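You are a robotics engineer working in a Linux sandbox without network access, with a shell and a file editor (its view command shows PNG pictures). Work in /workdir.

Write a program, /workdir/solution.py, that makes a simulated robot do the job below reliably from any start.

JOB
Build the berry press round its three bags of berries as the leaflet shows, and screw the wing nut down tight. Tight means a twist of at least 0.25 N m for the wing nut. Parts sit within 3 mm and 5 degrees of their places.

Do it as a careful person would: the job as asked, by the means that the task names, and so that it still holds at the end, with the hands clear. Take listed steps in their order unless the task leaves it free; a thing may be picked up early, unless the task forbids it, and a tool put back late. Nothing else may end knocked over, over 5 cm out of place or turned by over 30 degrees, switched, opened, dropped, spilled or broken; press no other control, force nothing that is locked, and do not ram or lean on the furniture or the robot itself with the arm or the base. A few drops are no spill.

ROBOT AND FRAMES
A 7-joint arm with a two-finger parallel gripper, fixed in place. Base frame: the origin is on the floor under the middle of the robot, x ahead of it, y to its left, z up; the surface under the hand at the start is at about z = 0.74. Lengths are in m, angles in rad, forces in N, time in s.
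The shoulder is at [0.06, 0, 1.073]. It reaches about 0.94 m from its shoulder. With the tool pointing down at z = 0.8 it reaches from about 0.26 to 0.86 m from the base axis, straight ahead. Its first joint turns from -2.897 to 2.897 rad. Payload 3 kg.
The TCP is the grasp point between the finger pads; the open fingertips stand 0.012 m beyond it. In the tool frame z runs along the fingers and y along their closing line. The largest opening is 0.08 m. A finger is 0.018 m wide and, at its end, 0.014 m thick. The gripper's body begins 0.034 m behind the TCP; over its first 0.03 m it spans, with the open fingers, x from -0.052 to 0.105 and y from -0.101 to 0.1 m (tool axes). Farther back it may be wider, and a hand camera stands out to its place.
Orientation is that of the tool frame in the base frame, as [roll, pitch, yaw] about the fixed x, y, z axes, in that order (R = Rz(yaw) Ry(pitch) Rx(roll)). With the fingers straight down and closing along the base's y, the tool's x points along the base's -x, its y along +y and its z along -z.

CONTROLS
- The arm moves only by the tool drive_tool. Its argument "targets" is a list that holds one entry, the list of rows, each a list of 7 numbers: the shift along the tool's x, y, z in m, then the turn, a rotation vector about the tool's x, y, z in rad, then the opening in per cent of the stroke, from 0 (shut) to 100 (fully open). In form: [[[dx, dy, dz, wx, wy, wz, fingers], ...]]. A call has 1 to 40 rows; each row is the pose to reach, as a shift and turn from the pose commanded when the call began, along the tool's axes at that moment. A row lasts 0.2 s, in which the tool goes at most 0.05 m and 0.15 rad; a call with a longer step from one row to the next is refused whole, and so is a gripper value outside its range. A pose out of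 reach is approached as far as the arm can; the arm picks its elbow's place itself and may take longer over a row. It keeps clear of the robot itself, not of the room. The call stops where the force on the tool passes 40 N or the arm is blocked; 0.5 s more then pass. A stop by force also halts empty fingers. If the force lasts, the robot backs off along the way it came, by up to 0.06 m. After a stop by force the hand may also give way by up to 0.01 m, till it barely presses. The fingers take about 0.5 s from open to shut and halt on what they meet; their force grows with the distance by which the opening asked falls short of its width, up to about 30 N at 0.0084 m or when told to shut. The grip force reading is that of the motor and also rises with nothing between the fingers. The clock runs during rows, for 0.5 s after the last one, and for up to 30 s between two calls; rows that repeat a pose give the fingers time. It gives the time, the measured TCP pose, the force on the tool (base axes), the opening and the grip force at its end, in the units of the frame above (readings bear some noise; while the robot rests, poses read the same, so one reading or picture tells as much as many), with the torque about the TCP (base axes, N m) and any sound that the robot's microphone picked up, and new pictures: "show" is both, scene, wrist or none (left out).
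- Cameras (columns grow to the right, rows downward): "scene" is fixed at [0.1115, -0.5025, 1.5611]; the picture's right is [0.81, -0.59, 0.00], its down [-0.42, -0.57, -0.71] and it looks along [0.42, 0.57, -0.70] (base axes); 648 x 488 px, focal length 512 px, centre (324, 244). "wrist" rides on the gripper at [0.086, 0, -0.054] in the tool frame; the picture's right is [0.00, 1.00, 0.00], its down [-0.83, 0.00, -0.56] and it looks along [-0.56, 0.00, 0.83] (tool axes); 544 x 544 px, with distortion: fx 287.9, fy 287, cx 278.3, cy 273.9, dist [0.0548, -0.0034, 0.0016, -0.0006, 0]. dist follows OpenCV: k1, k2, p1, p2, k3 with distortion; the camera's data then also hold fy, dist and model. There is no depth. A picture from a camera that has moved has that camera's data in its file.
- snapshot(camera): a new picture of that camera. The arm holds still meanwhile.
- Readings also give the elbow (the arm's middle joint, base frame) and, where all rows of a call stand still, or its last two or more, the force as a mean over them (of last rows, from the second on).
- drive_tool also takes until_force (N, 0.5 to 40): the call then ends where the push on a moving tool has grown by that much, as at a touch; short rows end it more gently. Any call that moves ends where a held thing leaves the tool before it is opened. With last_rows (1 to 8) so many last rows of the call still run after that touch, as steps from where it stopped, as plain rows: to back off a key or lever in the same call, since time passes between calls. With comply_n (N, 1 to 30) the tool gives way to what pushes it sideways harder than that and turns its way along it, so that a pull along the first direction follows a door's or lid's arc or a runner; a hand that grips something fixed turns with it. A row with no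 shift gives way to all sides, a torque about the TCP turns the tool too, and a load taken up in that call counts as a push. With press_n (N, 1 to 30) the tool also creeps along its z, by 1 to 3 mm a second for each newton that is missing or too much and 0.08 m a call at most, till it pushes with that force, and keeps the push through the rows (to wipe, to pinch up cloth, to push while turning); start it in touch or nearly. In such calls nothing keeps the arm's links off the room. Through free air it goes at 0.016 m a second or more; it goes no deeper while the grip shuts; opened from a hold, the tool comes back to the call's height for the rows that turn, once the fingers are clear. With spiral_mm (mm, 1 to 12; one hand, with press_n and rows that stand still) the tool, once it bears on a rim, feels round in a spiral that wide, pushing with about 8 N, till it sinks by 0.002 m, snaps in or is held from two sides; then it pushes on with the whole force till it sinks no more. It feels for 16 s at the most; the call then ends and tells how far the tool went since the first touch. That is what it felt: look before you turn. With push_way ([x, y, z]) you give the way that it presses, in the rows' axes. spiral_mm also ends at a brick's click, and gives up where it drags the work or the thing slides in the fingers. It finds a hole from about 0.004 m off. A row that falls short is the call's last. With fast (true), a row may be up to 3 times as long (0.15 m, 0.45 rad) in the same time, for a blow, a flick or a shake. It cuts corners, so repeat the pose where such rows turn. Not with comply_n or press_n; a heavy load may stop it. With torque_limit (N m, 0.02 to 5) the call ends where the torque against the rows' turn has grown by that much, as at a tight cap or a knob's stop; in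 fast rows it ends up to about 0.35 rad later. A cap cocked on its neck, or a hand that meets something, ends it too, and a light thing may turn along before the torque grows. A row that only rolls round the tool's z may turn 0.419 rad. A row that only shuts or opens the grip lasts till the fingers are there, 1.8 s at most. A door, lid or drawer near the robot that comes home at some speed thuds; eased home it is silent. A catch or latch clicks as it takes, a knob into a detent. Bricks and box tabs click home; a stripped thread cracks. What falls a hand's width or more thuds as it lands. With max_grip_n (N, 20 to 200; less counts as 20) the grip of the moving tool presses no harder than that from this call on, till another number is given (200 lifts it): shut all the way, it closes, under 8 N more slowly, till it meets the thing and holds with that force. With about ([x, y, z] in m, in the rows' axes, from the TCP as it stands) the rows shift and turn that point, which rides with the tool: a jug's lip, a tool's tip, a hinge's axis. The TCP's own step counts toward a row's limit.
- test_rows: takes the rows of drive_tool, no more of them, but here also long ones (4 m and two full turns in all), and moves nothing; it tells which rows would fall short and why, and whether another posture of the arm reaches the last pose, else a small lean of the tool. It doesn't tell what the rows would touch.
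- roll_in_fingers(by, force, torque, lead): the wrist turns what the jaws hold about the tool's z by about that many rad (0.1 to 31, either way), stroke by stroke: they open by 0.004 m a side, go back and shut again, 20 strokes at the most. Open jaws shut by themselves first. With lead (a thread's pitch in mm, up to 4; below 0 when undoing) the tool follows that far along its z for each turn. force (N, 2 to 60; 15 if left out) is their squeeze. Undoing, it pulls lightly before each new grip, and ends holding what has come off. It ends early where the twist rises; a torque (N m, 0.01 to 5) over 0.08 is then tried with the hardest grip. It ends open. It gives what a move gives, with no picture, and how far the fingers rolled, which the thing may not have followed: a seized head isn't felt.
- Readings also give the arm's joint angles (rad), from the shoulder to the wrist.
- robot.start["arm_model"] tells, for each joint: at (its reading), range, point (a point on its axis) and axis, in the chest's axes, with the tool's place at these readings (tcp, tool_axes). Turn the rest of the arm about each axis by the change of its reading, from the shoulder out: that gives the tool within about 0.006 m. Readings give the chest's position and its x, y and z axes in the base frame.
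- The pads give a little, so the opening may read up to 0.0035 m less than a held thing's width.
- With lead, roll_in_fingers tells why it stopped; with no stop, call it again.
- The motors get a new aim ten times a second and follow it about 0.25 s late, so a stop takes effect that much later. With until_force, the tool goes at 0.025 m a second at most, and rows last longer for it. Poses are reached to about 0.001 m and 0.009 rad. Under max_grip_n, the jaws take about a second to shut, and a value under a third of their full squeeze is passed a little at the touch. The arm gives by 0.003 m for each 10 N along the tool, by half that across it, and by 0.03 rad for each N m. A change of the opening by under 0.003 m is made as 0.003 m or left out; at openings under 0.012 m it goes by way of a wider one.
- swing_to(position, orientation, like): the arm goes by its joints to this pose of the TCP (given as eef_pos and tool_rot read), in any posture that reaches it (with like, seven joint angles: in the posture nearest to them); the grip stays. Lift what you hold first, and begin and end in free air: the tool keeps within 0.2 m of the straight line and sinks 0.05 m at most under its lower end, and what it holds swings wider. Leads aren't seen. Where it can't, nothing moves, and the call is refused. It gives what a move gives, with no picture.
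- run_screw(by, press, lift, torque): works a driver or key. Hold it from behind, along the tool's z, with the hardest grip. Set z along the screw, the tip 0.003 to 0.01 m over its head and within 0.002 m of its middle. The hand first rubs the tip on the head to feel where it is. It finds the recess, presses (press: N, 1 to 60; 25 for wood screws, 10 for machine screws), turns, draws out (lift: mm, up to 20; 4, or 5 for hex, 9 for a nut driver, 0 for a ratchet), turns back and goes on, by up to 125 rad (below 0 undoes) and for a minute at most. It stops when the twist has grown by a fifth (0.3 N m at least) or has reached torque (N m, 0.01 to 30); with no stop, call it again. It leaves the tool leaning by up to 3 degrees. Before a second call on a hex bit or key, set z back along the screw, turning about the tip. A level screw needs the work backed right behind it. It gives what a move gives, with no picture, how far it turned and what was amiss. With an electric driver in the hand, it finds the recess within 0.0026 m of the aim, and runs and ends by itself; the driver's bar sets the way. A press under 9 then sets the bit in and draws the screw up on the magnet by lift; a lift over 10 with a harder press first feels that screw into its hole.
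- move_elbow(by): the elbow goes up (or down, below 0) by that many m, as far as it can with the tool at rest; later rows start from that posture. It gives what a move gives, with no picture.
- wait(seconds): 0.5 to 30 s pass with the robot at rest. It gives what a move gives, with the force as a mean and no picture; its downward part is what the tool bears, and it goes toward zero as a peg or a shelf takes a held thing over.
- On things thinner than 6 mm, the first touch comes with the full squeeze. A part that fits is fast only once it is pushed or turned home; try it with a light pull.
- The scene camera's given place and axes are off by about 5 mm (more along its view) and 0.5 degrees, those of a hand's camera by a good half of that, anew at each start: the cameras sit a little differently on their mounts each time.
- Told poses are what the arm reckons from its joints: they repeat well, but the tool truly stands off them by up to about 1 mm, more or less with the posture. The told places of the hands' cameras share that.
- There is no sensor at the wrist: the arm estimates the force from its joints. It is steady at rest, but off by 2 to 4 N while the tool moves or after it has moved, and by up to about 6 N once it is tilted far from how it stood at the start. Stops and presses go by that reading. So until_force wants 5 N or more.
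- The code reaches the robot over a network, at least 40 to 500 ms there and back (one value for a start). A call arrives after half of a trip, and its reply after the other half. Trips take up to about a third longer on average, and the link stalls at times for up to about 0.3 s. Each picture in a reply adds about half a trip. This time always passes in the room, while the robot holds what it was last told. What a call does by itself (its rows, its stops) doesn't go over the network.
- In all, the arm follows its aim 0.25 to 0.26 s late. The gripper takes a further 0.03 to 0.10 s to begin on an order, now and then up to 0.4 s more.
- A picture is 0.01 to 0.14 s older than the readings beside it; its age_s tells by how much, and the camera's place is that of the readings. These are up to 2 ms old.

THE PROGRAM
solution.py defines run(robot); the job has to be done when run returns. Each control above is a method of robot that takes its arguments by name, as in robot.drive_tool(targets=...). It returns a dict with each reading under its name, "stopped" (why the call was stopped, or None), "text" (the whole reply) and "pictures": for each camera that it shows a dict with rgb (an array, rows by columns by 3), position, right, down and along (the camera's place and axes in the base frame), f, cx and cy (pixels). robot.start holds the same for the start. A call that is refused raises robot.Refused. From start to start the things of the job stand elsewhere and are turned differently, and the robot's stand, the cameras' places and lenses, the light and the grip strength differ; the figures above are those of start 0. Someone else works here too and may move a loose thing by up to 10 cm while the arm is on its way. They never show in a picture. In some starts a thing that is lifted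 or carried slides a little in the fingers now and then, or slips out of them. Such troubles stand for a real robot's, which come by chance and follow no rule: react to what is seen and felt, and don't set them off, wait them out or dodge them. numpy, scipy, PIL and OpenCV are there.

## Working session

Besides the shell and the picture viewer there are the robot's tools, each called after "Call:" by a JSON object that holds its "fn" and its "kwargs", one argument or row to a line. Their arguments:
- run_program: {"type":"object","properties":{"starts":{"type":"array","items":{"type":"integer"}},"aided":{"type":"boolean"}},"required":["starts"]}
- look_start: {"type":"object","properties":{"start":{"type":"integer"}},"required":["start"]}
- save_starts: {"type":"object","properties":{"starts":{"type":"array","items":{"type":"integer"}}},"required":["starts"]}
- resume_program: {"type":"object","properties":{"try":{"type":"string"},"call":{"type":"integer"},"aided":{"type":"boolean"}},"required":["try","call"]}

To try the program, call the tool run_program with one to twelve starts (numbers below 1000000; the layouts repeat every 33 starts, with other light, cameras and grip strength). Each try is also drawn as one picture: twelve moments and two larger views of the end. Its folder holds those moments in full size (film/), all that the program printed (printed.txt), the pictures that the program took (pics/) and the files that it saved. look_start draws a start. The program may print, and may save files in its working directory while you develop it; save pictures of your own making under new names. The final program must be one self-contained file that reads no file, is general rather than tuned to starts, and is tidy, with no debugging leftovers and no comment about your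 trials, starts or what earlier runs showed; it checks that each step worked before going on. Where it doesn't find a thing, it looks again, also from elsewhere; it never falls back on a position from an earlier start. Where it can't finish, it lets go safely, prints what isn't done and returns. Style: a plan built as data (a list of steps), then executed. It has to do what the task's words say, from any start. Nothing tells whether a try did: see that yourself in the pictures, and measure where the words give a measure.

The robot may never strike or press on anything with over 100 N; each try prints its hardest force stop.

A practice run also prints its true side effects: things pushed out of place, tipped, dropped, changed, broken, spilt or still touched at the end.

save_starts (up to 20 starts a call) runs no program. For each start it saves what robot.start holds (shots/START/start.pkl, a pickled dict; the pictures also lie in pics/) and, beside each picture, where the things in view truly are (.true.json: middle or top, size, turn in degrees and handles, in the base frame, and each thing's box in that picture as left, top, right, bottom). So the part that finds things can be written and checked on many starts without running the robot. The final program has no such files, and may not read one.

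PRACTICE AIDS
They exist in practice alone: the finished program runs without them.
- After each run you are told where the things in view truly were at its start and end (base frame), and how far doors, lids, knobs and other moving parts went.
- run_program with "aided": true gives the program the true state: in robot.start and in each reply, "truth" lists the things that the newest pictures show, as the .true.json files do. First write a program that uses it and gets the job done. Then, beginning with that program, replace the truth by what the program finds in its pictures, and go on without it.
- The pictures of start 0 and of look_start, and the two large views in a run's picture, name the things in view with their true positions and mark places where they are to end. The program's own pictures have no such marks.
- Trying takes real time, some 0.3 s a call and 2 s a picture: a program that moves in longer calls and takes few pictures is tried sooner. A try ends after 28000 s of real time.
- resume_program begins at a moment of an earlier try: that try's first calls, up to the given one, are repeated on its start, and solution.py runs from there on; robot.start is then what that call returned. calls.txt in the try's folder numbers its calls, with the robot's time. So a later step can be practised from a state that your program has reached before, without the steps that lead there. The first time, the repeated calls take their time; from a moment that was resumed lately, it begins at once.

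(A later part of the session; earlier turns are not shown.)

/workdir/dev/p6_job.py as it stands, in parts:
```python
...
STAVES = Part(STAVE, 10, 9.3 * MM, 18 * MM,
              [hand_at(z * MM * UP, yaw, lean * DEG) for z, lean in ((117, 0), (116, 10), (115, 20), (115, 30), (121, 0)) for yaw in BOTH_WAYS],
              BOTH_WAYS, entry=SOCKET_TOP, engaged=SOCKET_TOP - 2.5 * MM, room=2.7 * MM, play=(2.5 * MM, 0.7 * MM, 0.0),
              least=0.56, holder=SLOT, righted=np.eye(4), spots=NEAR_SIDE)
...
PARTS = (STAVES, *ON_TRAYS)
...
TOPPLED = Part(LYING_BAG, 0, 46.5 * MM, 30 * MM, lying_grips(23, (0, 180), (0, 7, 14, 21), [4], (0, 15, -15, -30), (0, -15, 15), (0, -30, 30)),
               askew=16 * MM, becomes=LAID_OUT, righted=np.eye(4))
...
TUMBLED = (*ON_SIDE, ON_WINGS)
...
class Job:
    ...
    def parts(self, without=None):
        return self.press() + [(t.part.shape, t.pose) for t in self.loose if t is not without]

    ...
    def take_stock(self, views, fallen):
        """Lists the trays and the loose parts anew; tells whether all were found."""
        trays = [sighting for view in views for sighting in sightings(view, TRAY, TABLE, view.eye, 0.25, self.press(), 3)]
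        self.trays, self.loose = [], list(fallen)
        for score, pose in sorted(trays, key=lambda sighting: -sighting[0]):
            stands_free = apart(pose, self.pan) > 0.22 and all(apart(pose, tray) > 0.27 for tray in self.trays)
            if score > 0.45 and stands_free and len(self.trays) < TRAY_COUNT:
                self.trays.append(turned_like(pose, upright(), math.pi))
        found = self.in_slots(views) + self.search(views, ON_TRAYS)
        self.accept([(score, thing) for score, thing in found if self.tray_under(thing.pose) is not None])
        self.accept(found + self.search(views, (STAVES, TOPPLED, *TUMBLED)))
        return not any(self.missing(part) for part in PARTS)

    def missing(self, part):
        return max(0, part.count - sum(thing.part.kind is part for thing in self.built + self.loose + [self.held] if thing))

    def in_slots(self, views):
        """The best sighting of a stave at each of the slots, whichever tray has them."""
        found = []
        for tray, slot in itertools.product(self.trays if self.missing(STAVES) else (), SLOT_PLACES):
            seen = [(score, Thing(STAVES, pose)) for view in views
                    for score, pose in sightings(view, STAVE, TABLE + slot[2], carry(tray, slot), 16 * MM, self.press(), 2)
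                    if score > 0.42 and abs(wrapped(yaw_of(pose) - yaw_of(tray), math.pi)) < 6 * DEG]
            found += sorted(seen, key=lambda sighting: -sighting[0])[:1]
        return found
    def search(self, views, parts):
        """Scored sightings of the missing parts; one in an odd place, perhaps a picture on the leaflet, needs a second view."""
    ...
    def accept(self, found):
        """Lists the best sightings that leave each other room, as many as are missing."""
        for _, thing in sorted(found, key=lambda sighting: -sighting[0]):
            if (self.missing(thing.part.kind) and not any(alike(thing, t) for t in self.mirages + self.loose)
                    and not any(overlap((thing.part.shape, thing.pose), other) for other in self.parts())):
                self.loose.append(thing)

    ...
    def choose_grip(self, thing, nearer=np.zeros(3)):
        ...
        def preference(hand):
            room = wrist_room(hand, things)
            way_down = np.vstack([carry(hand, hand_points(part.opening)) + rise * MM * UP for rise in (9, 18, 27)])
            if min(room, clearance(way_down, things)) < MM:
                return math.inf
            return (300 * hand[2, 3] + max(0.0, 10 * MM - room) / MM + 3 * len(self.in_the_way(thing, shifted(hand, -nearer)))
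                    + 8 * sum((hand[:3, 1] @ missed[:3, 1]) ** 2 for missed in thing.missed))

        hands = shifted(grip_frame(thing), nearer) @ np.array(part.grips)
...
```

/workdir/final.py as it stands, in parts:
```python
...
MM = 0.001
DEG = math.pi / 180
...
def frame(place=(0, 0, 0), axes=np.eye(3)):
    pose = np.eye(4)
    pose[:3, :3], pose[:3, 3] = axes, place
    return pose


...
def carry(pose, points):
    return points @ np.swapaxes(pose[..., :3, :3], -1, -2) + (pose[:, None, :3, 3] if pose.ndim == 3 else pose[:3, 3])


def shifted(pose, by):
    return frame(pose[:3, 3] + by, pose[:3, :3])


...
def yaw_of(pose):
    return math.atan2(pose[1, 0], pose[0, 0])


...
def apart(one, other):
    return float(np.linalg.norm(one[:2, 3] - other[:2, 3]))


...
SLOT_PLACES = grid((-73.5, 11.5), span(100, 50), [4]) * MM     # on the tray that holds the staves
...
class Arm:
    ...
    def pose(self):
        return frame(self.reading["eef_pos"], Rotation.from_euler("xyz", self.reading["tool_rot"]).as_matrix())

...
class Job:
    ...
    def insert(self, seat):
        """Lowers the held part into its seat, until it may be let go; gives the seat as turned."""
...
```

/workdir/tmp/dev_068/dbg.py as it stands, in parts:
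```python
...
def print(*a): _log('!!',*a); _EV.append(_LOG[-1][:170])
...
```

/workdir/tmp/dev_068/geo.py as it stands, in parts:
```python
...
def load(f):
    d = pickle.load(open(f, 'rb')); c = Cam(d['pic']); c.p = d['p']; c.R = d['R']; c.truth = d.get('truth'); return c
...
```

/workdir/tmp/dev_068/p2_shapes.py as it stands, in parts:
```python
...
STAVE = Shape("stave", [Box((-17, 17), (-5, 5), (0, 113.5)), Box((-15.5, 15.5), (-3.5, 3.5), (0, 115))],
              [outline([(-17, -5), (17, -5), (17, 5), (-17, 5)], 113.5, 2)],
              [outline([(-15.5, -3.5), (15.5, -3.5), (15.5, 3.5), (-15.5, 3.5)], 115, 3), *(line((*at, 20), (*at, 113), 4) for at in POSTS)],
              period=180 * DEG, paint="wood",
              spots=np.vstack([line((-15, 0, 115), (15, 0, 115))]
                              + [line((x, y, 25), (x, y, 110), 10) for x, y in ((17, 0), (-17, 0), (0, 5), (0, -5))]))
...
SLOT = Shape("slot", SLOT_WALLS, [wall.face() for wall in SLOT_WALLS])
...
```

```bash
cd /workdir && cat dev/dbg.py | head -150; cat dev/res.py
```

```text
# ======== development only
import pickle as _pk, traceback as _tb, time as _tm
_RESUME=None
_STOP=None
_ALL=[]; _LOG=[]; _N=[0]; _JOB=[None]
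def _xy(p): return '(%.1f %.1f %.1f y%.1f t%.1f)'%(*(p[:3,3]*1000),yaw_of(p)/DEG,math.acos(min(1,abs(p[2,2])))/DEG)
def _log(*a):
    j=_JOB[0]; _LOG.append('[%d %.0fs] '%(_N[0],j.arm.reading['clock'] if j else 0)+' '.join(str(x) for x in a))
class _Rob:
    def __init__(s,r): s.r=r; s.start=r.start; s.Refused=r.Refused
    def __getattr__(s,k):
        f=getattr(s.r,k)
        def g(**kw):
            o=f(**kw); _N[0]+=1
            snd=[l for l in o['text'].split('\n') if 'sound' in l or 'hear' in l]
            if o['stopped'] or snd or k not in('drive_tool','snapshot'): _log('  stop',{a:b for a,b in kw.items() if a!='targets'},o.get('eef_pos'),'F',o.get('wrist_force'),'T',o.get('wrist_torque'),'gap',o.get('finger_gap'),(o['stopped'] or '')[:220].replace('the force on the tool changed by as much as was asked','touch'),snd or '')
            s.truth=o.get('truth')
            if k!='snapshot':
                a=_JOB[0].arm.aim if _JOB[0] else None; r=kw.get('targets',[[[0]*7]])[0]
                _ALL.append('%d %.1f %s n%d last%s %s -> %s rpy%s F%s T%s gap %.4f J%s %s'%(_N[0],o['clock'],k,len(r),np.round(np.array(r[-1])*[1000,1000,1000,1/DEG,1/DEG,1/DEG,1],1).tolist(),{a:b for a,b in kw.items() if a!='targets'},np.round(np.array(o['eef_pos'])*1000,1).tolist(),np.round([wrapped(o['tool_rot'][0]-math.pi)/DEG,o['tool_rot'][1]/DEG,wrapped(o['tool_rot'][2]-math.pi)/DEG],1).tolist(),o['wrist_force'],o['wrist_torque'],o['finger_gap'],np.round(o['joint angles'],2).tolist(),(o['stopped'] or '')[:60]+(' SHORT' if 'out of reach' in o['text'] else '')))
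            return o
        return g
_V=[]
_X=FALLEN+(LAID_OUT,TOPPLED,LAID_BLOCK,LAID_NUT,*ON_SIDE,ON_WINGS,*AWKWARD,LEANING)
def _nm(p): return p.shape.name+(str(_X.index(p)) if p in _X else '')
_look=Arm.look
def _look2(s):
    v=_look(s); j=_JOB[0]; v.n=_N[0]
    T=lambda L:[(_nm(t.part),t.pose.copy()) for t in L]
    _V.append(dict(n=_N[0],hand=v.hand,mount=v.mount,gap=s.gap,pan=j.pan,table=TABLE,trays=list(j.trays),more=dict(holders=[(s.name,p) for s,p in j.holders],leads=list(j.leads),occupied=j.occupied),loose=T(j.loose),built=T(j.built),held=T([j.held] if j.held else []),truth=s.robot.truth))
    return v
Arm.look=_look2
_track=track
def track(view,shape,pose,others,offsets,sigma,pivot=None):
    p,s=_track(view,shape,pose,others,offsets,sigma,pivot)
    pv=frame(pose[:3,3]) if pivot is None else pivot; d=inverse(pv)@p@inverse(pose)@pv
    _log('  track',shape.name,'held' if pivot is not None else '','%.2f'%s,'n',len(view.edges(shape,p,others)),np.round(d[:3,3]*1000,1),np.round(Rotation.from_matrix(d[:3,:3]).as_rotvec()/DEG,1))
    return p,s
def _wrap(name,after):
    f=getattr(Job,name)
    def g(s,*a,**k):
        r=f(s,*a,**k); after(s,r,*a); return r
    setattr(Job,name,g)
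_wrap('take_stock',lambda s,r,*a:_log('stock',r,'pan',_xy(s.pan),'trays',[_xy(t) for t in s.trays],[_nm(t.part)+'(%.0f %.0f %.0f)'%tuple(t.pose[:3,3]*1000) for t in s.loose]))
_tri=triangulate
def triangulate(views,shape,pose,others):
    s,p=_tri(views,shape,pose,others); _log('  tri',shape.name,'%.2f'%s,_xy(p)); return s,p
_wrap('close_look',lambda s,r,t,h:_log('  close',r,t.part.shape.name,_xy(t.pose),'hand',_xy(s.arm.pose)))
_ann=anneal
def anneal(views,shape,pose,others):
    s,p=_ann(views,shape,pose,others); _log('  anneal','%.2f'%s,_xy(pose),'->',_xy(p)); return s,p
_wrap('ring_score',lambda s,r,b:_log('  ring %.2f'%r,_xy(b)))
_wrap('look_down_on',lambda s,r,t:_log('  down',r,_nm(t.part),_xy(t.pose)))
_wrap('set_down',lambda s,r:_log('stood',_xy(s.loose[-1].pose) if s.loose else _xy(s.leads[0])))
_wrap('grasp',lambda s,r,t,h:_log('  took',_nm(t.part),_xy(h),'gap %.1f'%(s.arm.gap/MM)))
_wrap('tip_over',lambda s,r,t,g:_log('tipped',_nm(t.part),_xy(t.pose)))
_wrap('slide_tray',lambda s,r,t,d:_log('slide',_xy(t),d))
_wrap('find_tray',lambda s,r,t:_log('tray',_xy(r)))
_wrap('find_pan',lambda s,r:_log('!find_pan',_xy(s.pan)))
_wrap('tap_home',lambda s,r,t:_log('tap',r,_xy(t)))
_wrap('holds_twist',lambda s,r:_log('twist',r,s.arm.reading['wrist_torque']))
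_wrap('insert',lambda s,r,*a:_log('  in',_xy(inverse(s.pan@r)@s.arm.pose@s.held.pose),'F',s.arm.reading['wrist_force']))
_wrap('watch_held',lambda s,r,v:_log('  held',_xy(s.held.pose)))
_co=carry_out
_print=print
_EV=[]
def print(*a): _log('!!',*a); _EV.append(_LOG[-1][:170])
def carry_out(job,name,action,args):
    _JOB[0]=job; _log('STEP',name); r=_co(job,name,action,args)
    if action is Job.calibrate: _log('mount',np.round(job.arm.mount[:3,3]*1000,1),'pan',_xy(job.pan))
    return r
_DROP=None    # (chance per carry by name, most drops)
_HEIGHT=lambda r:r.uniform(0.06,0.135) if r.random()<0.9 else r.uniform(0.135,0.2)
_drive=Arm.drive; _D=dict(rng=None,thing=None,left=None,count=0)
def _drive2(s,poses,**o):
    j=_JOB[0]
    if _DROP and j and j.held and not o and s.opening==0.0:
        if _D['rng'] is None: _D['rng']=np.random.default_rng(int(abs(j.pan[0,3])*1e7))
        r=_D['rng']
        if _D['thing'] is not j.held:
            _D['thing']=j.held; _D['left']=None
            if j.held.part in PARTS and _D['count']<_DROP[1] and s.pose[2,3]<0.875 and r.random()<_DROP[0].get(j.held.part.shape.name,0):
                _D['left']=_HEIGHT(r)
        if _D['left'] is not None:
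            at=s.aim
            for k,p in enumerate(poses):
                d=np.linalg.norm(p[:3,3]-at[:3,3])
                if d>=_D['left']:
                    _drive(s,list(poses[:k])+[between(at,p,_D['left']/d)]); _D['left']=None; _D['count']+=1
                    s.opening=j.held.part.width+0.005; _drive(s,[s.aim]*2); s.jaws(0.0)
                    print('DROP',j.held.part.shape.name,'up %.0f aside %.0f'%((s.pose[2,3]-(j.taken_from@inverse(j.held.pose))[2,3])/MM,apart(s.pose@j.held.pose,j.taken_from)/MM))
                    return _drive(s,poses[k:]) if s.gap>j.held.part.width-5*MM else 'dropped'
                _D['left']-=d; at=p
    return _drive(s,poses,**o)
Arm.drive=_drive2
_run=run
def run(robot):
    t=_tm.process_time()
    try:
        rob=_Rob(robot)
        if _RESUME:
            st,step,call=_pk.loads(_RESUME); _N[0]=call
            rob.start={**rob.wait(seconds=0.5),'pictures':rob.snapshot(camera='wrist')['pictures']}
            while not PLAN[0][0].startswith(step): PLAN.pop(0)
            init=Job.__init__
            def init2(j,r):
                init(j,r); P={_nm(p):p for p in PARTS+_X}; T=lambda L:[Thing(P[n],p) for n,p in L]
                j.arm.mount,j.pan,_,j.trays,j.loose,j.built=st['mount'] if 'mount' in st else j.arm.mount@st['delta'],st['pan'],st['table'],st['trays'],T(st['loose']),T(st['built'])
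                j.held=(T(st['held'])+[None])[0]; j.arm.opening=0.0 if j.held else j.arm.gap
                m=st.get('more',{}); j.occupied=m.get('occupied'); j.leads=m.get('leads',[m['dropped_at']] if m.get('dropped_at') is not None else []); j.holders=[(SLOT,p) for p in m.get('slots',[])]+[({'slot':SLOT,'pedestal':PEDESTAL}[n],p) for n,p in m.get('holders',[])]
            Job.__init__=init2
        while _STOP and any(p[0].startswith(_STOP) for p in PLAN): PLAN.pop()
        _run(rob)
    except Exception: _EV.append(_tb.format_exc()[-700:]); _log(_tb.format_exc())
    open('all.txt','w').write('\n'.join(_ALL)+'\n'); open('log.txt','w').write('\n'.join(_LOG)+'\n'); _pk.dump(_V,open('views.pkl','wb'))
    _print('\n'.join(_EV[-6:])); _print('cpu %.0f'%(_tm.process_time()-t))
# usage: res.py run view_n step_prefix  -> solution.py resumes with the state saved at that view
import sys,pickle,glob,subprocess
subprocess.run(['/workdir/dev/mk.sh'])
d=glob.glob('/workdir/runs/%s*'%sys.argv[1])[0]; n=int(sys.argv[2])
V=pickle.load(open(d+'/views.pkl','rb')); st=[v for v in V if v['n']<=n][-1]; st.pop('truth',None)
s=open('/workdir/solution.py').read().replace('_RESUME=None','_RESUME=%r'%pickle.dumps((st,sys.argv[3],n)))
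open('/workdir/solution.py','w').write(s); print(d,'state of view',st['n'],'held',[h[0] for h in st['held']],'built',len(st['built']),'loose',len(st['loose']))
```

```bash
cd /workdir && export OMP_NUM_THREADS=1 && cat tmp/base.py | head -40; cat > tmp/h191.py <<'E'
import sys,pickle,numpy as np
sys.path.insert(0,'/workdir')
from final import *
V=pickle.load(open('runs/067_start191/views.pkl','rb'))
v=[v for v in V if v['n']==576][0]
print([ (n,np.round(p[:3,3]*1000,1).tolist(),round(yaw_of(p)/DEG,1)) for n,p in v['more']['holders']])
t=max(v['trays'],key=lambda t:t[1,3])
print(np.round(t[:3,3]*1000,1),yaw_of(t)/DEG)
print(np.round(carry(t,SLOT_PLACES)*1000,1))
print([(n,np.round(p[:3,3]*1000,1).tolist()) for n,p in v['loose']])
E
python tmp/h191.py
```

```text
exec(open('/workdir/tmp/ov.py').read().split("if __name__")[0])
def xy(p): return '(%.1f %.1f %.1f y%.1f t%.1f)'%(*(p[:3,3]*1000),yaw_of(p)/DEG,math.acos(min(1,abs(p[2,2])))/DEG)
def states(run): return pickle.load(open(glob.glob('/workdir/runs/%s*'%run)[0]+'/views.pkl','rb'))
[('slot', [497.0, 297.1, 744.0], 177.9), ('slot', [583.3, 345.2, 744.0], 178.2), ('slot', [498.4, 347.3, 744.0], 177.9), ('slot', [499.7, 397.3, 744.0], -1.9), ('slot', [584.4, 395.3, 744.0], 178.0), ('slot', [501.0, 447.1, 744.0], -1.8), ('slot', [502.3, 497.3, 744.0], 178.2), ('slot', [585.6, 445.2, 744.0], 178.3), ('slot', [587.2, 495.1, 744.0], 178.1)]
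[574.9 398.1 740. ] -1.822373774890396
[[498.2 300.5 744. ]
 [499.8 350.5 744. ]
 [501.4 400.4 744. ]
 [503.  450.4 744. ]
 [504.6 500.4 744. ]
 [583.2 297.8 744. ]
 [584.8 347.8 744. ]
 [586.4 397.7 744. ]
 [588.  447.7 744. ]
 [589.6 497.7 744. ]]
[('fallen stave0', [570.6, 257.4, 753.6]), ('hoop', [657.8, -147.9, 744.0]), ('washer', [587.1, -294.2, 744.0]), ('block', [672.4, -284.2, 744.0]), ('board', [495.1, -139.9, 744.0]), ('nut', [501.8, -276.9, 744.0])]
```

```bash
cd /workdir && cat > tmp/e1.py <<'E'
import sys; sys.path.insert(0,'dev'); from ed import *
sub('p6_job.py',
('''        self.accept(found + self.search(views, (STAVES, TOPPLED, *TUMBLED)))
        return not any(self.missing(part) for part in PARTS)
''','''        self.accept(found + self.search(views, (STAVES, TOPPLED, *TUMBLED)))
        self.note_bare_slots()
        return not any(self.missing(part) for part in PARTS)

    def note_bare_slots(self):
        """Lists the slots that have lost their staves as holders too, placed by those that are known."""
        known = [pose for shape, pose in self.holders + self.parts() if shape in (SLOT, STAVE)]
        for tray in self.trays:
            slots = [tray @ frame(place) for place in SLOT_PLACES]
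            offsets = [pose[:3, 3] - slot[:3, 3] for slot in slots for pose in known if apart(slot, pose) < 0.02]
            if len(offsets) > len(slots) / 2:
                self.holders += [(SLOT, shifted(slot, np.median(offsets, axis=0))) for slot in slots
                                 if all(apart(slot, pose) > 0.02 for pose in known)]
'''),
('''                    + 8 * sum((hand[:3, 1] @ missed[:3, 1]) ** 2 for missed in thing.missed))
''','''                    + 8 * sum((hand[:3, 1] @ missed[:3, 1]) ** 2 + (apart(hand, missed) < 10 * MM) for missed in thing.missed))
'''))
E
python tmp/e1.py; grep -n "class Shape" -A 40 dev/p2_shapes.py | head -70; cat tmp/setocc.py; python - <<'E'
import pickle
V=pickle.load(open('/workdir/runs/067_start191/views.pkl','rb'))
print([(v['n'],len(v['built']),len(v['loose']),[h[0] for h in v['held']]) for v in V if 520<v['n']<580])
E
grep -n "DROP\|!!" runs/067_start191/log.txt | cut -c1-160
```

```text
104:class Shape:
105-    """A part: its solids, the level outline by which it is searched, its other edges and its paint.
106-
107-    period is the turn about its axis after which it looks the same, 0 for a round part.
108-    """
109-
110-    def __init__(self, name, solids, top, more=(), period=0.0, barrel=None, paint=None, spots=None):
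111-        self.name, self.solids, self.period, self.barrel, self.paint = name, solids, period, barrel, paint
112-        self.top = np.vstack(top)
113-        self.angular = bool(np.abs(np.sum(self.top[:, :2] * self.top[:, 3:5], axis=1)).max() > MM)
114-        self.edges = np.vstack([self.top, *more])
115-        self.hull = np.vstack([solid.edges()[:, :3] for solid in solids])
116-        self.spots = None if spots is None else spots[:, :3]
117-
118-    def edges_from(self, eye):
119-        return self.edges if self.barrel is None else np.vstack([self.edges, self.barrel.flanks(eye)])
120-
121-
122-def clearance(points, things):
123-    near = [(shape, pose) for shape, pose in things if np.linalg.norm(points[0, :2] - pose[:2, 3]) < 0.36]
124-    return min([solid.distance(carry(inverse(pose), points)).min() for shape, pose in near for solid in shape.solids], default=1.0)
125-
126-
127-def overlap(one, other, depth=MM):
128-    return min(clearance(carry(a[1], a[0].hull), [b]) for a, b in ((one, other), (other, one))) < -depth
129-
130-
131-SOCKETS = np.arange(10) * 36 * DEG
132-RIBS = np.arange(3) * 120 * DEG
133-SOCKET_EDGES = np.vstack([line((r, -w, 51), (r, w, 51), 5) for r, w in ((60.45, 11.5), (64.15, 11.5), (75.2, 15), (79.55, 15))]
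134-                         + [line((65, w, 51), (75, w, 51)) for w in (-17.45, 17.45)])
135-PAN_MARKS = np.vstack([turned(line((12, w, 44.5), (58, w, 44.5)), RIBS) for w in (-1.5, 1.5)]
136-                      + [line((106, w, 36), (125, w, 35), 1) for w in (-6.1, 6.1)])
137-PAN = Shape("pan", [Tube(99.6, 103.75, (36, 56)), Tube(0, 103.75, (28, 36)), Tube(0, 6, (36, 191))],
138-            [circle(103.75, 56), circle(99.6, 56, 110)], [circle(4.2, 194), turned(SOCKET_EDGES, SOCKETS), PAN_MARKS[::2]],
139-            period=36 * DEG, paint="red", spots=np.vstack([circle(101.7, 56, 30), circle(89, 36, 60)]))
140-
141-TRAY_RIM = [Box((-169, 169), sorted((s * 138, s * 142.5)), (0, 13.4)) for s in (-1, 1)]
142-TRAY_RIM += [Box(sorted((s * 164.5, s * 169)), (-142.5, 142.5), (0, 13.4)) for s in (-1, 1)]
143-TRAY = Shape("tray", TRAY_RIM,
144-             [line((s * 169.2, -125, 13.4), (s * 169.2, 125, 13.4), 4) for s in (-1, 1)]
# setocc.py : marks the first step's seat as occupied in the resumed state
s=open('/workdir/solution.py').read()
s=s.replace("j.occupied=m.get('occupied'); ","j.occupied=PLAN[0][2][1]; ")
open('/workdir/solution.py','w').write(s)
[(526, 12, 0, []), (528, 12, 0, []), (530, 12, 0, []), (532, 12, 0, []), (534, 12, 0, []), (536, 12, 0, []), (538, 12, 5, []), (540, 12, 5, []), (542, 12, 5, []), (544, 12, 5, []), (546, 12, 5, []), (548, 12, 5, []), (550, 12, 5, []), (552, 12, 5, []), (554, 12, 5, []), (556, 12, 5, []), (558, 12, 5, []), (560, 12, 5, []), (562, 12, 5, []), (564, 12, 5, []), (566, 12, 6, []), (568, 12, 6, []), (574, 12, 6, []), (576, 12, 6, [])]
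32:[24 67s] !! stand bag 1 between the ribs: the fingers missed the bag
38:[35 86s] !! DROP bag up 118 aside 0
39:[35 86s] !! stand bag 1 between the ribs: the bag slipped out of the fingers
87:[114 238s] !! DROP stave up 108 aside 0
88:[114 238s] !! stand stave 1 in its socket: the stave slipped out of the fingers
98:[133 268s] !! DROP stave up 68 aside 1
99:[133 268s] !! stand stave 1 in its socket: the stave slipped out of the fingers
135:[192 374s] !! DROP stave up 125 aside 1
136:[192 374s] !! stand stave 3 in its socket: the stave slipped out of the fingers
141:[203 391s] !! DROP stave up 88 aside 0
142:[203 391s] !! stand stave 3 in its socket: the stave slipped out of the fingers
147:[214 407s] !! DROP stave up 65 aside 1
148:[214 407s] !! stand stave 3 in its socket: the stave slipped out of the fingers
164:[241 457s] !! stand stave 4 in its socket: the stave is not where it was seen
237:[362 776s] !! stand stave 8 in its socket: the fingers missed the fallen stave
260:[405 876s] !! stand stave 9 in its socket: the fingers missed the fallen stave
264:[413 893s] !! stand stave 9 in its socket: the fingers missed the fallen stave
265:[413 893s] !! stand stave 9 in its socket: the hand cannot get at the fallen stave
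283:[443 1005s] !! stand stave 9 in its socket: no stave is to be seen
302:[464 1127s] !! stand stave 9 in its socket: the fingers missed the fallen stave
326:[516 1239s] !! stand stave 10 in its socket: the fingers missed the fallen stave
330:[524 1256s] !! stand stave 10 in its socket: the fingers missed the fallen stave
331:[524 1256s] !! stand stave 10 in its socket: the hand cannot get at the fallen stave
348:[552 1360s] !! stand stave 10 in its socket: no stave is to be seen
367:[572 1478s] !! stand stave 10 in its socket: the fingers missed the fallen stave
371:[580 1496s] !! stand stave 10 in its socket: the fingers missed the fallen stave
375:[588 1513s] !! stand stave 10 in its socket: the fingers missed the fallen stave
376:[588 1513s] !! stand stave 10 in its socket: the hand cannot get at the fallen stave
394:[618 1622s] !! stand stave 10 in its socket: no stave is to be seen
413:[639 1744s] !! stand stave 10 in its socket: the fingers missed the fallen stave
415:[640 1746s] !! Not done: stand stave 10 in its socket; leave the staves' tray where it stood
```

```bash
cd /workdir && python - <<'E'
import re
s=open('dev/res.py').read()
print(s)
E
python dev/res.py 067_start191 526 'stand stave 10' && echo '_STOP="put the hoop"' >> solution.py; grep -n -E "^ *52[4-7]" runs/067_start191/calls.txt | cut -c1-120; python - <<'E'
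import pickle,numpy as np
V=pickle.load(open('/workdir/runs/067_start191/views.pkl','rb'))
v=[v for v in V if v['n']==526][0]; print(v['more']['leads'][0][:3,3], len(v['more']['leads']), v['more']['occupied'])
E
```

```text
# usage: res.py run view_n step_prefix  -> solution.py resumes with the state saved at that view
import sys,pickle,glob,subprocess
subprocess.run(['/workdir/dev/mk.sh'])
d=glob.glob('/workdir/runs/%s*'%sys.argv[1])[0]; n=int(sys.argv[2])
V=pickle.load(open(d+'/views.pkl','rb')); st=[v for v in V if v['n']<=n][-1]; st.pop('truth',None)
s=open('/workdir/solution.py').read().replace('_RESUME=None','_RESUME=%r'%pickle.dumps((st,sys.argv[3],n)))
open('/workdir/solution.py','w').write(s); print(d,'state of view',st['n'],'held',[h[0] for h in st['held']],'built',len(st['built']),'loose',len(st['loose']))

/workdir/runs/067_start191 state of view 526 held [] built 12 loose 0
524:524 1256.4 s drive_tool
525:525 1265.9 s drive_tool
526:526 1266.2 s snapshot
527:527 1270.4 s drive_tool
[0.5821 0.3453 0.9496] 2 None
```

Call:
{"fn": "resume_program", "kwargs": {
  "try": "067_start191",
  "call": 526
}}

```text
start 191: the program ran to its end; ended at 1525 s after 80 calls; force stops 0; side effects: none; picture: runs/074_start191/film.png
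truly, at the start (base frame, m): berry press pan middle [0.569, 0.116, 0.837], turned -93.0 degrees; muslin berry bag middle [0.683, 0.482, 0.783], turned -92.0 degrees; muslin berry bag middle [0.68, 0.392, 0.783], turned -92.0 degrees; muslin berry bag middle [0.678, 0.302, 0.783], turned -92.0 degrees; press stave middle [0.503, 0.497, 0.801], turned -92.0 degrees; press stave middle [0.501, 0.447, 0.801], turned -92.0 degrees; press stave middle [0.5, 0.397, 0.801], turned -92.0 degrees; press stave middle [0.499, 0.347, 0.801], turned -92.0 degrees; press stave middle [0.497, 0.297, 0.801], turned -92.0 degrees; press stave middle [0.588, 0.495, 0.801], turned -92.0 degrees; press stave middle [0.586, 0.445, 0.801], turned -92.0 degrees; press stave middle [0.585, 0.395, 0.801], turned -92.0 degrees; press stave middle [0.584, 0.345, 0.801], turned -92.0 degrees; press stave middle [0.582, 0.295, 0.801], turned -92.0 degrees; basket hoop middle [0.658, -0.148, 0.754], turned -86.0 degrees; pressing board middle [0.498, -0.141, 0.758], turned -86.0 degrees
truly, at the end (base frame, m): berry press pan middle [0.569, 0.116, 0.837], turned -93.0 degrees; muslin berry bag middle [0.569, 0.146, 0.815], turned -6.0 degrees; muslin berry bag middle [0.567, 0.086, 0.815], turned 35.0 degrees; muslin berry bag middle [0.619, 0.113, 0.815], turned -35.0 degrees; press stave middle [0.639, 0.071, 0.833], turned -39.0 degrees; press stave middle [0.603, 0.048, 0.833], turned -75.0 degrees; press stave middle [0.526, 0.077, 0.833], turned -147.0 degrees; press stave middle [0.515, 0.119, 0.833], turned -3.0 degrees; press stave middle [0.53, 0.159, 0.833], turned -39.0 degrees; press stave middle [0.643, 0.153, 0.833], turned -147.0 degrees; press stave middle [0.654, 0.112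, 0.833], turned -3.0 degrees; press stave middle [0.609, 0.181, 0.833], turned -111.0 degrees; press stave middle [0.56, 0.05, 0.833], turned -111.0 degrees; press stave middle [0.566, 0.183, 0.833], turned 105.0 degrees; basket hoop middle [0.658, -0.148, 0.754], turned -86.0 degrees; pressing board middle [0.498, -0.141, 0.758], turned -86.0 degrees
[606 1525s] !! The press is built and the wing nut is tight.
cpu 97
```

```bash
cd /workdir && export OMP_NUM_THREADS=1 && sed -n 20,62p runs/067_start187/log.txt | cut -c1-190; python tmp/ov.py 067_start187 tmp/o.png 39r 41r 43r 45r 2>&1 | tail -3; sed -n 1,103p dev/p2_shapes.py
```

```text
[12 39s]   track pan  0.11 n 722 [0.1 0.1 0.1] [ 0.1 -0.1  0.1]
[14 42s]   track pan  0.85 n 690 [-4.1  1.3  4.4] [0.  0.1 0.5]
[14 42s]   track pan  0.32 n 633 [-5.8 -7.   0.2] [ 0.  -0.1 -1.5]
[14 42s]   track pan  0.17 n 669 [ 0.3  0.1 -0.5] [ 0.1 -0.1  0.2]
[16 47s]   track pan  0.84 n 684 [-2.1  4.1  6.1] [-0.   0.2 -0.8]
[16 47s]   track pan  0.23 n 702 [1.5 7.1 5.1] [-0.  -0.  -1.7]
[16 47s]   track pan  0.19 n 696 [ 0.   0.  -0.3] [ 0.   0.1 -0.1]
[16 47s] mount [ 84.   -1.5 -48.7] pan (701.1 79.5 740.0 y177.4 t0.0)
[16 47s] STEP stand bag 1 between the ribs
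[18 49s]   stop {'position': [0.5569471812146296, 0.05516791715149305, 1.153], 'orientation': [-3.141592653589793, 2.220446049250313e-16, -3.0310317125509147], 'like': [0.11056094103887859, 
[22 61s]   tri bag 0.72 (771.4 457.3 743.4 y-0.0 t0.5)
[22 61s]   tri bag 0.28 (781.3 456.2 743.2 y0.0 t0.8)
[22 61s]   close True bag (771.5 456.8 744.0 y-0.0 t0.0) hand (774.6 455.7 883.7 y29.9 t21.2)
[28 70s]   stop {} [0.7713, 0.4567, 0.8375] F [-0.5, -0.5, -0.9] T [0.08, -0.16, 0.01] gap 0.0 stopped in row 3: the held thing left the tool; the commanded pose is now the measured one 
[28 72s] !! stand bag 1 between the ribs: the bag slipped out of the fingers
[32 76s]   tri bag 0.75 (771.4 455.3 744.1 y0.0 t0.4)
[32 76s]   tri bag 0.27 (780.6 450.3 739.5 y-0.0 t1.3)
[32 76s]   close True bag (771.5 454.9 744.0 y-0.0 t0.0) hand (771.3 457.3 882.7 y30.2 t20.7)
[36 84s]   took bag (771.5 454.9 813.0 y30.0 t21.0) gap 45.2
[38 92s]   stop {} [0.6823, 0.0513, 1.031] F [-0.1, 1.8, -0.2] T [0.06, -0.1, -0.07] gap 0.0 stopped in row 7: the held thing left the tool; the commanded pose is now the measured one 
[38 94s] !! stand bag 1 between the ribs: the bag slipped out of the fingers
[39 94s]   track pan  0.82 n 708 [-0.3  0.1 -0. ] [0.  0.  0.1]
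[39 94s]   track bag  0.36 n 135 [1.9 0.8 0. ] [ 0. -0. -0.]
[39 94s] STEP stand bag 2 between the ribs
[45 110s] stock True pan (700.8 79.6 740.0 y177.5 t0.0) trays ['(676.3 -249.5 740.0 y-3.3 t0.0)', '(670.6 357.2 740.0 y3.5 t0.0)'] ['washer(659 -343 752)', 'hoop(745 -208 744)', 'stave(688 2
[53 136s]   tri bag 0.00 (780.8 277.1 746.7 y-0.0 t0.0)
[53 136s]   tri bag 0.41 (705.1 445.8 736.5 y0.0 t3.2)
[53 136s]   close False bag (776.3 366.2 744.0 y0.0 t0.0) hand (756.1 345.9 968.7 y-132.9 t5.5)
[53 136s] !! stand bag 2 between the ribs: the bag is not where it was seen
[59 149s] stock True pan (700.8 79.6 740.0 y177.5 t0.0) trays ['(676.3 -250.0 740.0 y-3.4 t0.0)', '(671.7 361.4 740.0 y2.8 t0.0)'] ['washer(659 -344 752)', 'hoop(745 -209 744)', 'stave(682 3
[63 171s]   tri bag 0.72 (782.2 276.7 744.0 y-0.0 t0.3)
[63 171s]   tri bag 0.21 (773.9 266.6 751.7 y0.0 t1.9)
[63 171s]   close True bag (782.3 277.0 744.0 y-0.0 t0.0) hand (782.0 276.8 882.4 y-39.9 t13.0)
[67 178s]   took bag (782.3 277.0 813.0 y-40.0 t13.0) gap 45.1
[69 183s]   track bag held 0.71 n 125 [ 0.4 -0.  -0.8] [-0.2 -0.  -0. ]
[69 183s]   held (-15.2 0.2 66.9 y-40.8 t13.0)
[69 183s]   track pan  0.83 n 647 [ 0.  -0.2 -0. ] [-0.   0.  -0.1]
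[71 187s]   track pan  0.76 n 431 [ 0.2 -0.2  0. ] [ 0.  0. -0.]
[72 187s]   stop {'until_force': 9.0} [0.7348, 0.0778, 0.8455] F [2.0, 2.1, -0.1] T [-0.17, 0.21, -0.21] gap 0.0451 stopped in row 11: touch; the commanded pose now lies on the row's line, a
[72 190s]   in (-0.3 -0.6 0.9 y-0.2 t0.3) F [2.0, 2.1, -0.1]
[76 195s]   track pan  0.81 n 613 [0.  0.4 0. ] [-0.   0.   0.1]
[76 195s]   track bag  0.79 n 136 [-0.1  0.1  0. ] [-0.  0. -0.]
[76 195s] STEP stand bag 3 between the ribs
# ---------------------------------------------------------------- solids and their edges (sizes in mm)

def line(start, end, spacing=2.5):
    """Points along an edge, each with the edge's direction."""
    start, end = np.array(start, float), np.array(end, float)
    length = np.linalg.norm(end - start)
    count = max(2, round(length / spacing))
    points = start + ((np.arange(count) + 1.0) / (count + 1))[:, None] * (end - start)
    return np.hstack([points * MM, np.tile((end - start) / length, (count, 1))])


def circle(radius, z, count=None):
    angle = np.linspace(0, 2 * math.pi, count or max(20, round(2.2 * radius)), endpoint=False)
    cos, sin = np.cos(angle), np.sin(angle)
    return np.column_stack([radius * MM * cos, radius * MM * sin, z * MM + 0 * cos, -sin, cos, 0 * cos])


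def outline(corners, z, spacing=2.5):
    return np.vstack([line((*a, z), (*b, z), spacing) for a, b in zip(corners, corners[1:] + corners[:1])])


def placed(pose, edges):
    return np.hstack([carry(pose, edges[:, :3]), edges[:, 3:] @ pose[:3, :3].T])


def turned(edges, angles):
    return np.vstack([placed(upright(yaw=angle), edges) for angle in angles])


class Box:
    def __init__(self, x, y, z):
        self.sides = np.array([x, y, z], float)
        self.low, self.high = self.sides.T * MM

    def face(self, level=1):
        (x0, x1), (y0, y1), z = self.sides
        return outline([(x0, y0), (x1, y0), (x1, y1), (x0, y1)], z[level])

    def edges(self):
        x, y, z = self.sides
        posts = [line((a, b, z[0]), (a, b, z[1]), 4) for a in x for b in y]
        return np.vstack([self.face(0), self.face(1), *posts])

    def distance(self, points):
        out = np.maximum(self.low - points, points - self.high)
        return np.linalg.norm(np.maximum(out, 0), axis=-1) + np.minimum(out.max(-1), 0)

    def hides(self, eye, points, skin):
        way = points - eye + 1e-12
        a, b = (self.low + skin - eye) / way, (self.high - skin - eye) / way
        return np.maximum(np.minimum(a, b).max(1), 0) < np.minimum(np.maximum(a, b).min(1), 1)


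class Tube:
    def __init__(self, inner, outer, z):
        self.inner, self.outer, self.low, self.high = inner * MM, outer * MM, z[0] * MM, z[1] * MM

    def edges(self):
        return np.vstack([circle(self.outer / MM, z / MM) for z in (self.low, self.high)])

    def distance(self, points):
        radius = np.hypot(points[..., 0], points[..., 1])
        out = np.stack([np.maximum(radius - self.outer, self.inner - radius if self.inner else -1),
                        np.maximum(self.low - points[..., 2], points[..., 2] - self.high)], -1)
        return np.linalg.norm(np.maximum(out, 0), axis=-1) + np.minimum(out.max(-1), 0)

    def hides(self, eye, points, skin):
        way = points - eye + 1e-12
        a, b = (self.low + skin - eye[2]) / way[:, 2], (self.high - skin - eye[2]) / way[:, 2]
        first, last = np.maximum(np.minimum(a, b), 0), np.minimum(np.maximum(a, b), 1)
        nearest = np.clip(-(way[:, :2] @ eye[:2]) / (way[:, :2] ** 2).sum(1), first, last)
        radii = [np.linalg.norm(eye[:2] + t[:, None] * way[:, :2], axis=1) for t in (first, last, nearest)]
        return (first < last) & (radii[2] < self.outer - skin) & (np.maximum(*radii[:2]) > self.inner + skin)

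    def flanks(self, eye):
        """The two straight edges of the outline as seen from the eye."""
        reach = math.hypot(*eye[:2])
        if reach < 1.05 * self.outer:
            return np.zeros((0, 6))
        side = math.acos(self.outer / reach)
        post = line((self.outer / MM, 0, self.low / MM), (self.outer / MM, 0, self.high / MM))
        return turned(post, math.atan2(eye[1], eye[0]) + np.array([side, -side]))


class Slanted:
    """A solid in another pose."""

    def __init__(self, solid, pose):
        self.solid, self.pose, self.back = solid, pose, inverse(pose)

    def edges(self):
        return placed(self.pose, self.solid.edges())

    def distance(self, points):
        return self.solid.distance(carry(self.back, points))

    def hides(self, eye, points, skin):
        return self.solid.hides(carry(self.back, eye), carry(self.back, points), skin)

    def flanks(self, eye):
        return placed(self.pose, self.solid.flanks(carry(self.back, eye)))
```

```bash
cd /workdir && sed -n 146,260p dev/p2_shapes.py
```

```text
             period=180 * DEG, paint="slate", spots=outline([(-158, -132), (158, -132), (158, 132), (-158, 132)], 4, 20))

BAG = Shape("bag", [Tube(0, 20, (0, 76)), Tube(0, 22, (7.5, 60))], [circle(5.55, 78.4, 28), circle(2.5, 78.4, 16)],
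            [circle(20, 76, 30), circle(22, 7.5, 40)], barrel=Tube(0, 23, (12, 66)),
            paint="purple", spots=np.vstack([circle(10, 77, 12), circle(15, 76.5, 20)]))

LYING_BAG = Shape("lying bag", [Box((-38, 38), (-22, 22), (0, 22)), Box((-33, 33), (-14, 14), (0, 44))],
                  [outline([(39, -15), (39, 15), (31, 23), (-31, 23), (-39, 15), (-39, -15), (-31, -23), (31, -23)], 23)],
                  period=180 * DEG, paint="purple", spots=grid(span(25, 5), (-8, 0, 8), [44]) * MM)

POSTS = [(x, y) for x in (-17, 17) for y in (-5, 5)]
STAVE = Shape("stave", [Box((-17, 17), (-5, 5), (0, 113.5)), Box((-15.5, 15.5), (-3.5, 3.5), (0, 115))],
              [outline([(-17, -5), (17, -5), (17, 5), (-17, 5)], 113.5, 2)],
              [outline([(-15.5, -3.5), (15.5, -3.5), (15.5, 3.5), (-15.5, 3.5)], 115, 3), *(line((*at, 20), (*at, 113), 4) for at in POSTS)],
              period=180 * DEG, paint="wood",
              spots=np.vstack([line((-15, 0, 115), (15, 0, 115))]
                              + [line((x, y, 25), (x, y, 110), 10) for x, y in ((17, 0), (-17, 0), (0, 5), (0, -5))]))

FOOTED_STAVE = Shape("stave", STAVE.solids, [STAVE.edges], [line((x, -4, 2.5), (x, 4, 2.5), 0.5) for x in (-17, 17)])


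def fallen_stave(half, height):
    """The ends are sampled densely, since they alone fix the stave along its length."""
    top, bottom = ([line((-57, y, z), (57, y, z), 3) for y in (-half, half)]
                   + [line((x, -0.8 * half, z), (x, 0.8 * half, z), half / count) for x in (-57, 57)] for z, count in ((height, 9), (0, 4)))
    return Shape("fallen stave", [Box((-57, 57), (-half, half), (0, height))], top, bottom, period=180 * DEG, paint="wood",
                 spots=grid(span(50, 10), (-0.6 * half, 0, 0.6 * half), [height]) * MM)


FLAT_STAVE, EDGE_STAVE = fallen_stave(17, 10), fallen_stave(5, 34)

SLOT_PLACES = grid((-73.5, 11.5), span(100, 50), [4]) * MM     # on the tray that holds the staves
SLOT_WALLS = [Box((-17, 17), y, (0, 21)) for y in ((-10.7, -6.3), (6.3, 10.7))]
SLOT = Shape("slot", SLOT_WALLS, [wall.face() for wall in SLOT_WALLS])

HOOP = Shape("hoop", [Tube(66.7, 81.1, (17.5, 21)), Tube(78, 81.1, (0, 21))], [circle(66.7, 21), circle(81.1, 21)],
             [circle(83, 0, 60)])

BATTENS = [Box((-40, 40), y, (14, 27)) for y in ((-23, -11), (11, 23))]
BOARD = Shape("board", [Tube(6.6, 61.5, (0, 14)), *BATTENS], [circle(61.5, 14), circle(6.6, 14)],
              [circle(61.5, 0, 50), *(batten.face() for batten in BATTENS)],
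              period=180 * DEG, paint="wood", spots=circle(53, 14, 40))

BLOCK = Shape("block", [Tube(6.6, 26, (0, 30))], [circle(26, 30), circle(7.7, 30)], [circle(26, 0, 40)],
              barrel=Tube(0, 26, (0, 30)), paint="wood", spots=circle(17, 30))

WASHER = Shape("washer", [Tube(6.6, 20, (0, 6))], [circle(20, 6), circle(7.2, 6)], [circle(20, 0, 30)],
               paint="brass", spots=circle(14, 6))

PEDESTAL = Shape("pedestal", [Tube(0, 12, (-8, 0))], [circle(12, 0)])      # under the washer on its tray

WING_EDGES = np.vstack([line((18, y, 26.5), (36, y, 32.5), 1.5) for y in (-3.7, 3.7)] + [line((41, -3.7, 31), (41, 3.7, 31))])
NUT = Shape("nut", [Tube(6, 16, (0, 26)), Box((16, 41), (-3.7, 3.7), (12, 26)), Box((-41, -16), (-3.7, 3.7), (12, 26))],
            [circle(16, 26), circle(6.6, 26)], [circle(16, 0, 30), turned(WING_EDGES, (0, math.pi))],
            period=180 * DEG, barrel=Tube(0, 16, (0, 26)), paint="iron",
            spots=np.vstack([circle(12, 26), turned(line((20, 0, 27), (36, 0, 32.5)), (0, math.pi))]))
WING_FACE = [(16, 5), (36.5, 11.5), (38.5, 14), (41, 27), (39.5, 30.5), (36, 32), (16, 26)]
WING_FACES = np.vstack([line((side * x0, 3.7, z0), (side * x1, 3.7, z1), 1.5)
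                        for side in (1, -1) for (x0, z0), (x1, z1) in zip(WING_FACE, WING_FACE[1:])])


def tumbled(shape, pitch, roll=0, more=()):
    """The shape resting on its barrel, tipped back by pitch so that its underside faces x; in degrees."""
    radius, height = shape.barrel.outer / MM, shape.barrel.high / MM
    pose = frame(axes=spin([0, -pitch * DEG, 0])) @ upright(z=-shape.barrel.high / 2, yaw=(roll - 90) * DEG)
    pose = shifted(pose, -carry(pose, shape.barrel.edges()[:, :3])[:, 2].min() * UP)
    edges = np.vstack([*(circle(r, z) for r in (radius, 6.6) for z in (0, height)), *more])
    lying = Shape("lying " + shape.name, [Slanted(solid, pose) for solid in shape.solids], [placed(pose, edges)], period=360 * DEG,
                  barrel=Slanted(shape.barrel, pose), paint=shape.paint, spots=placed(pose, circle(radius, height / 2)))
    edges = lying.edges_from(UP)
    lying.top = edges[~np.any([solid.hides(UP, edges[:, :3], 0.3 * MM) for solid in lying.solids], 0)]
    return lying


LYING_BLOCK = tumbled(BLOCK, 90)
LYING_NUTS = [tumbled(NUT, 90, roll, [WING_FACES]) for roll in (0, -12, 12)]
UPSET_NUT = tumbled(NUT, 154, 0, [WING_FACES])
```

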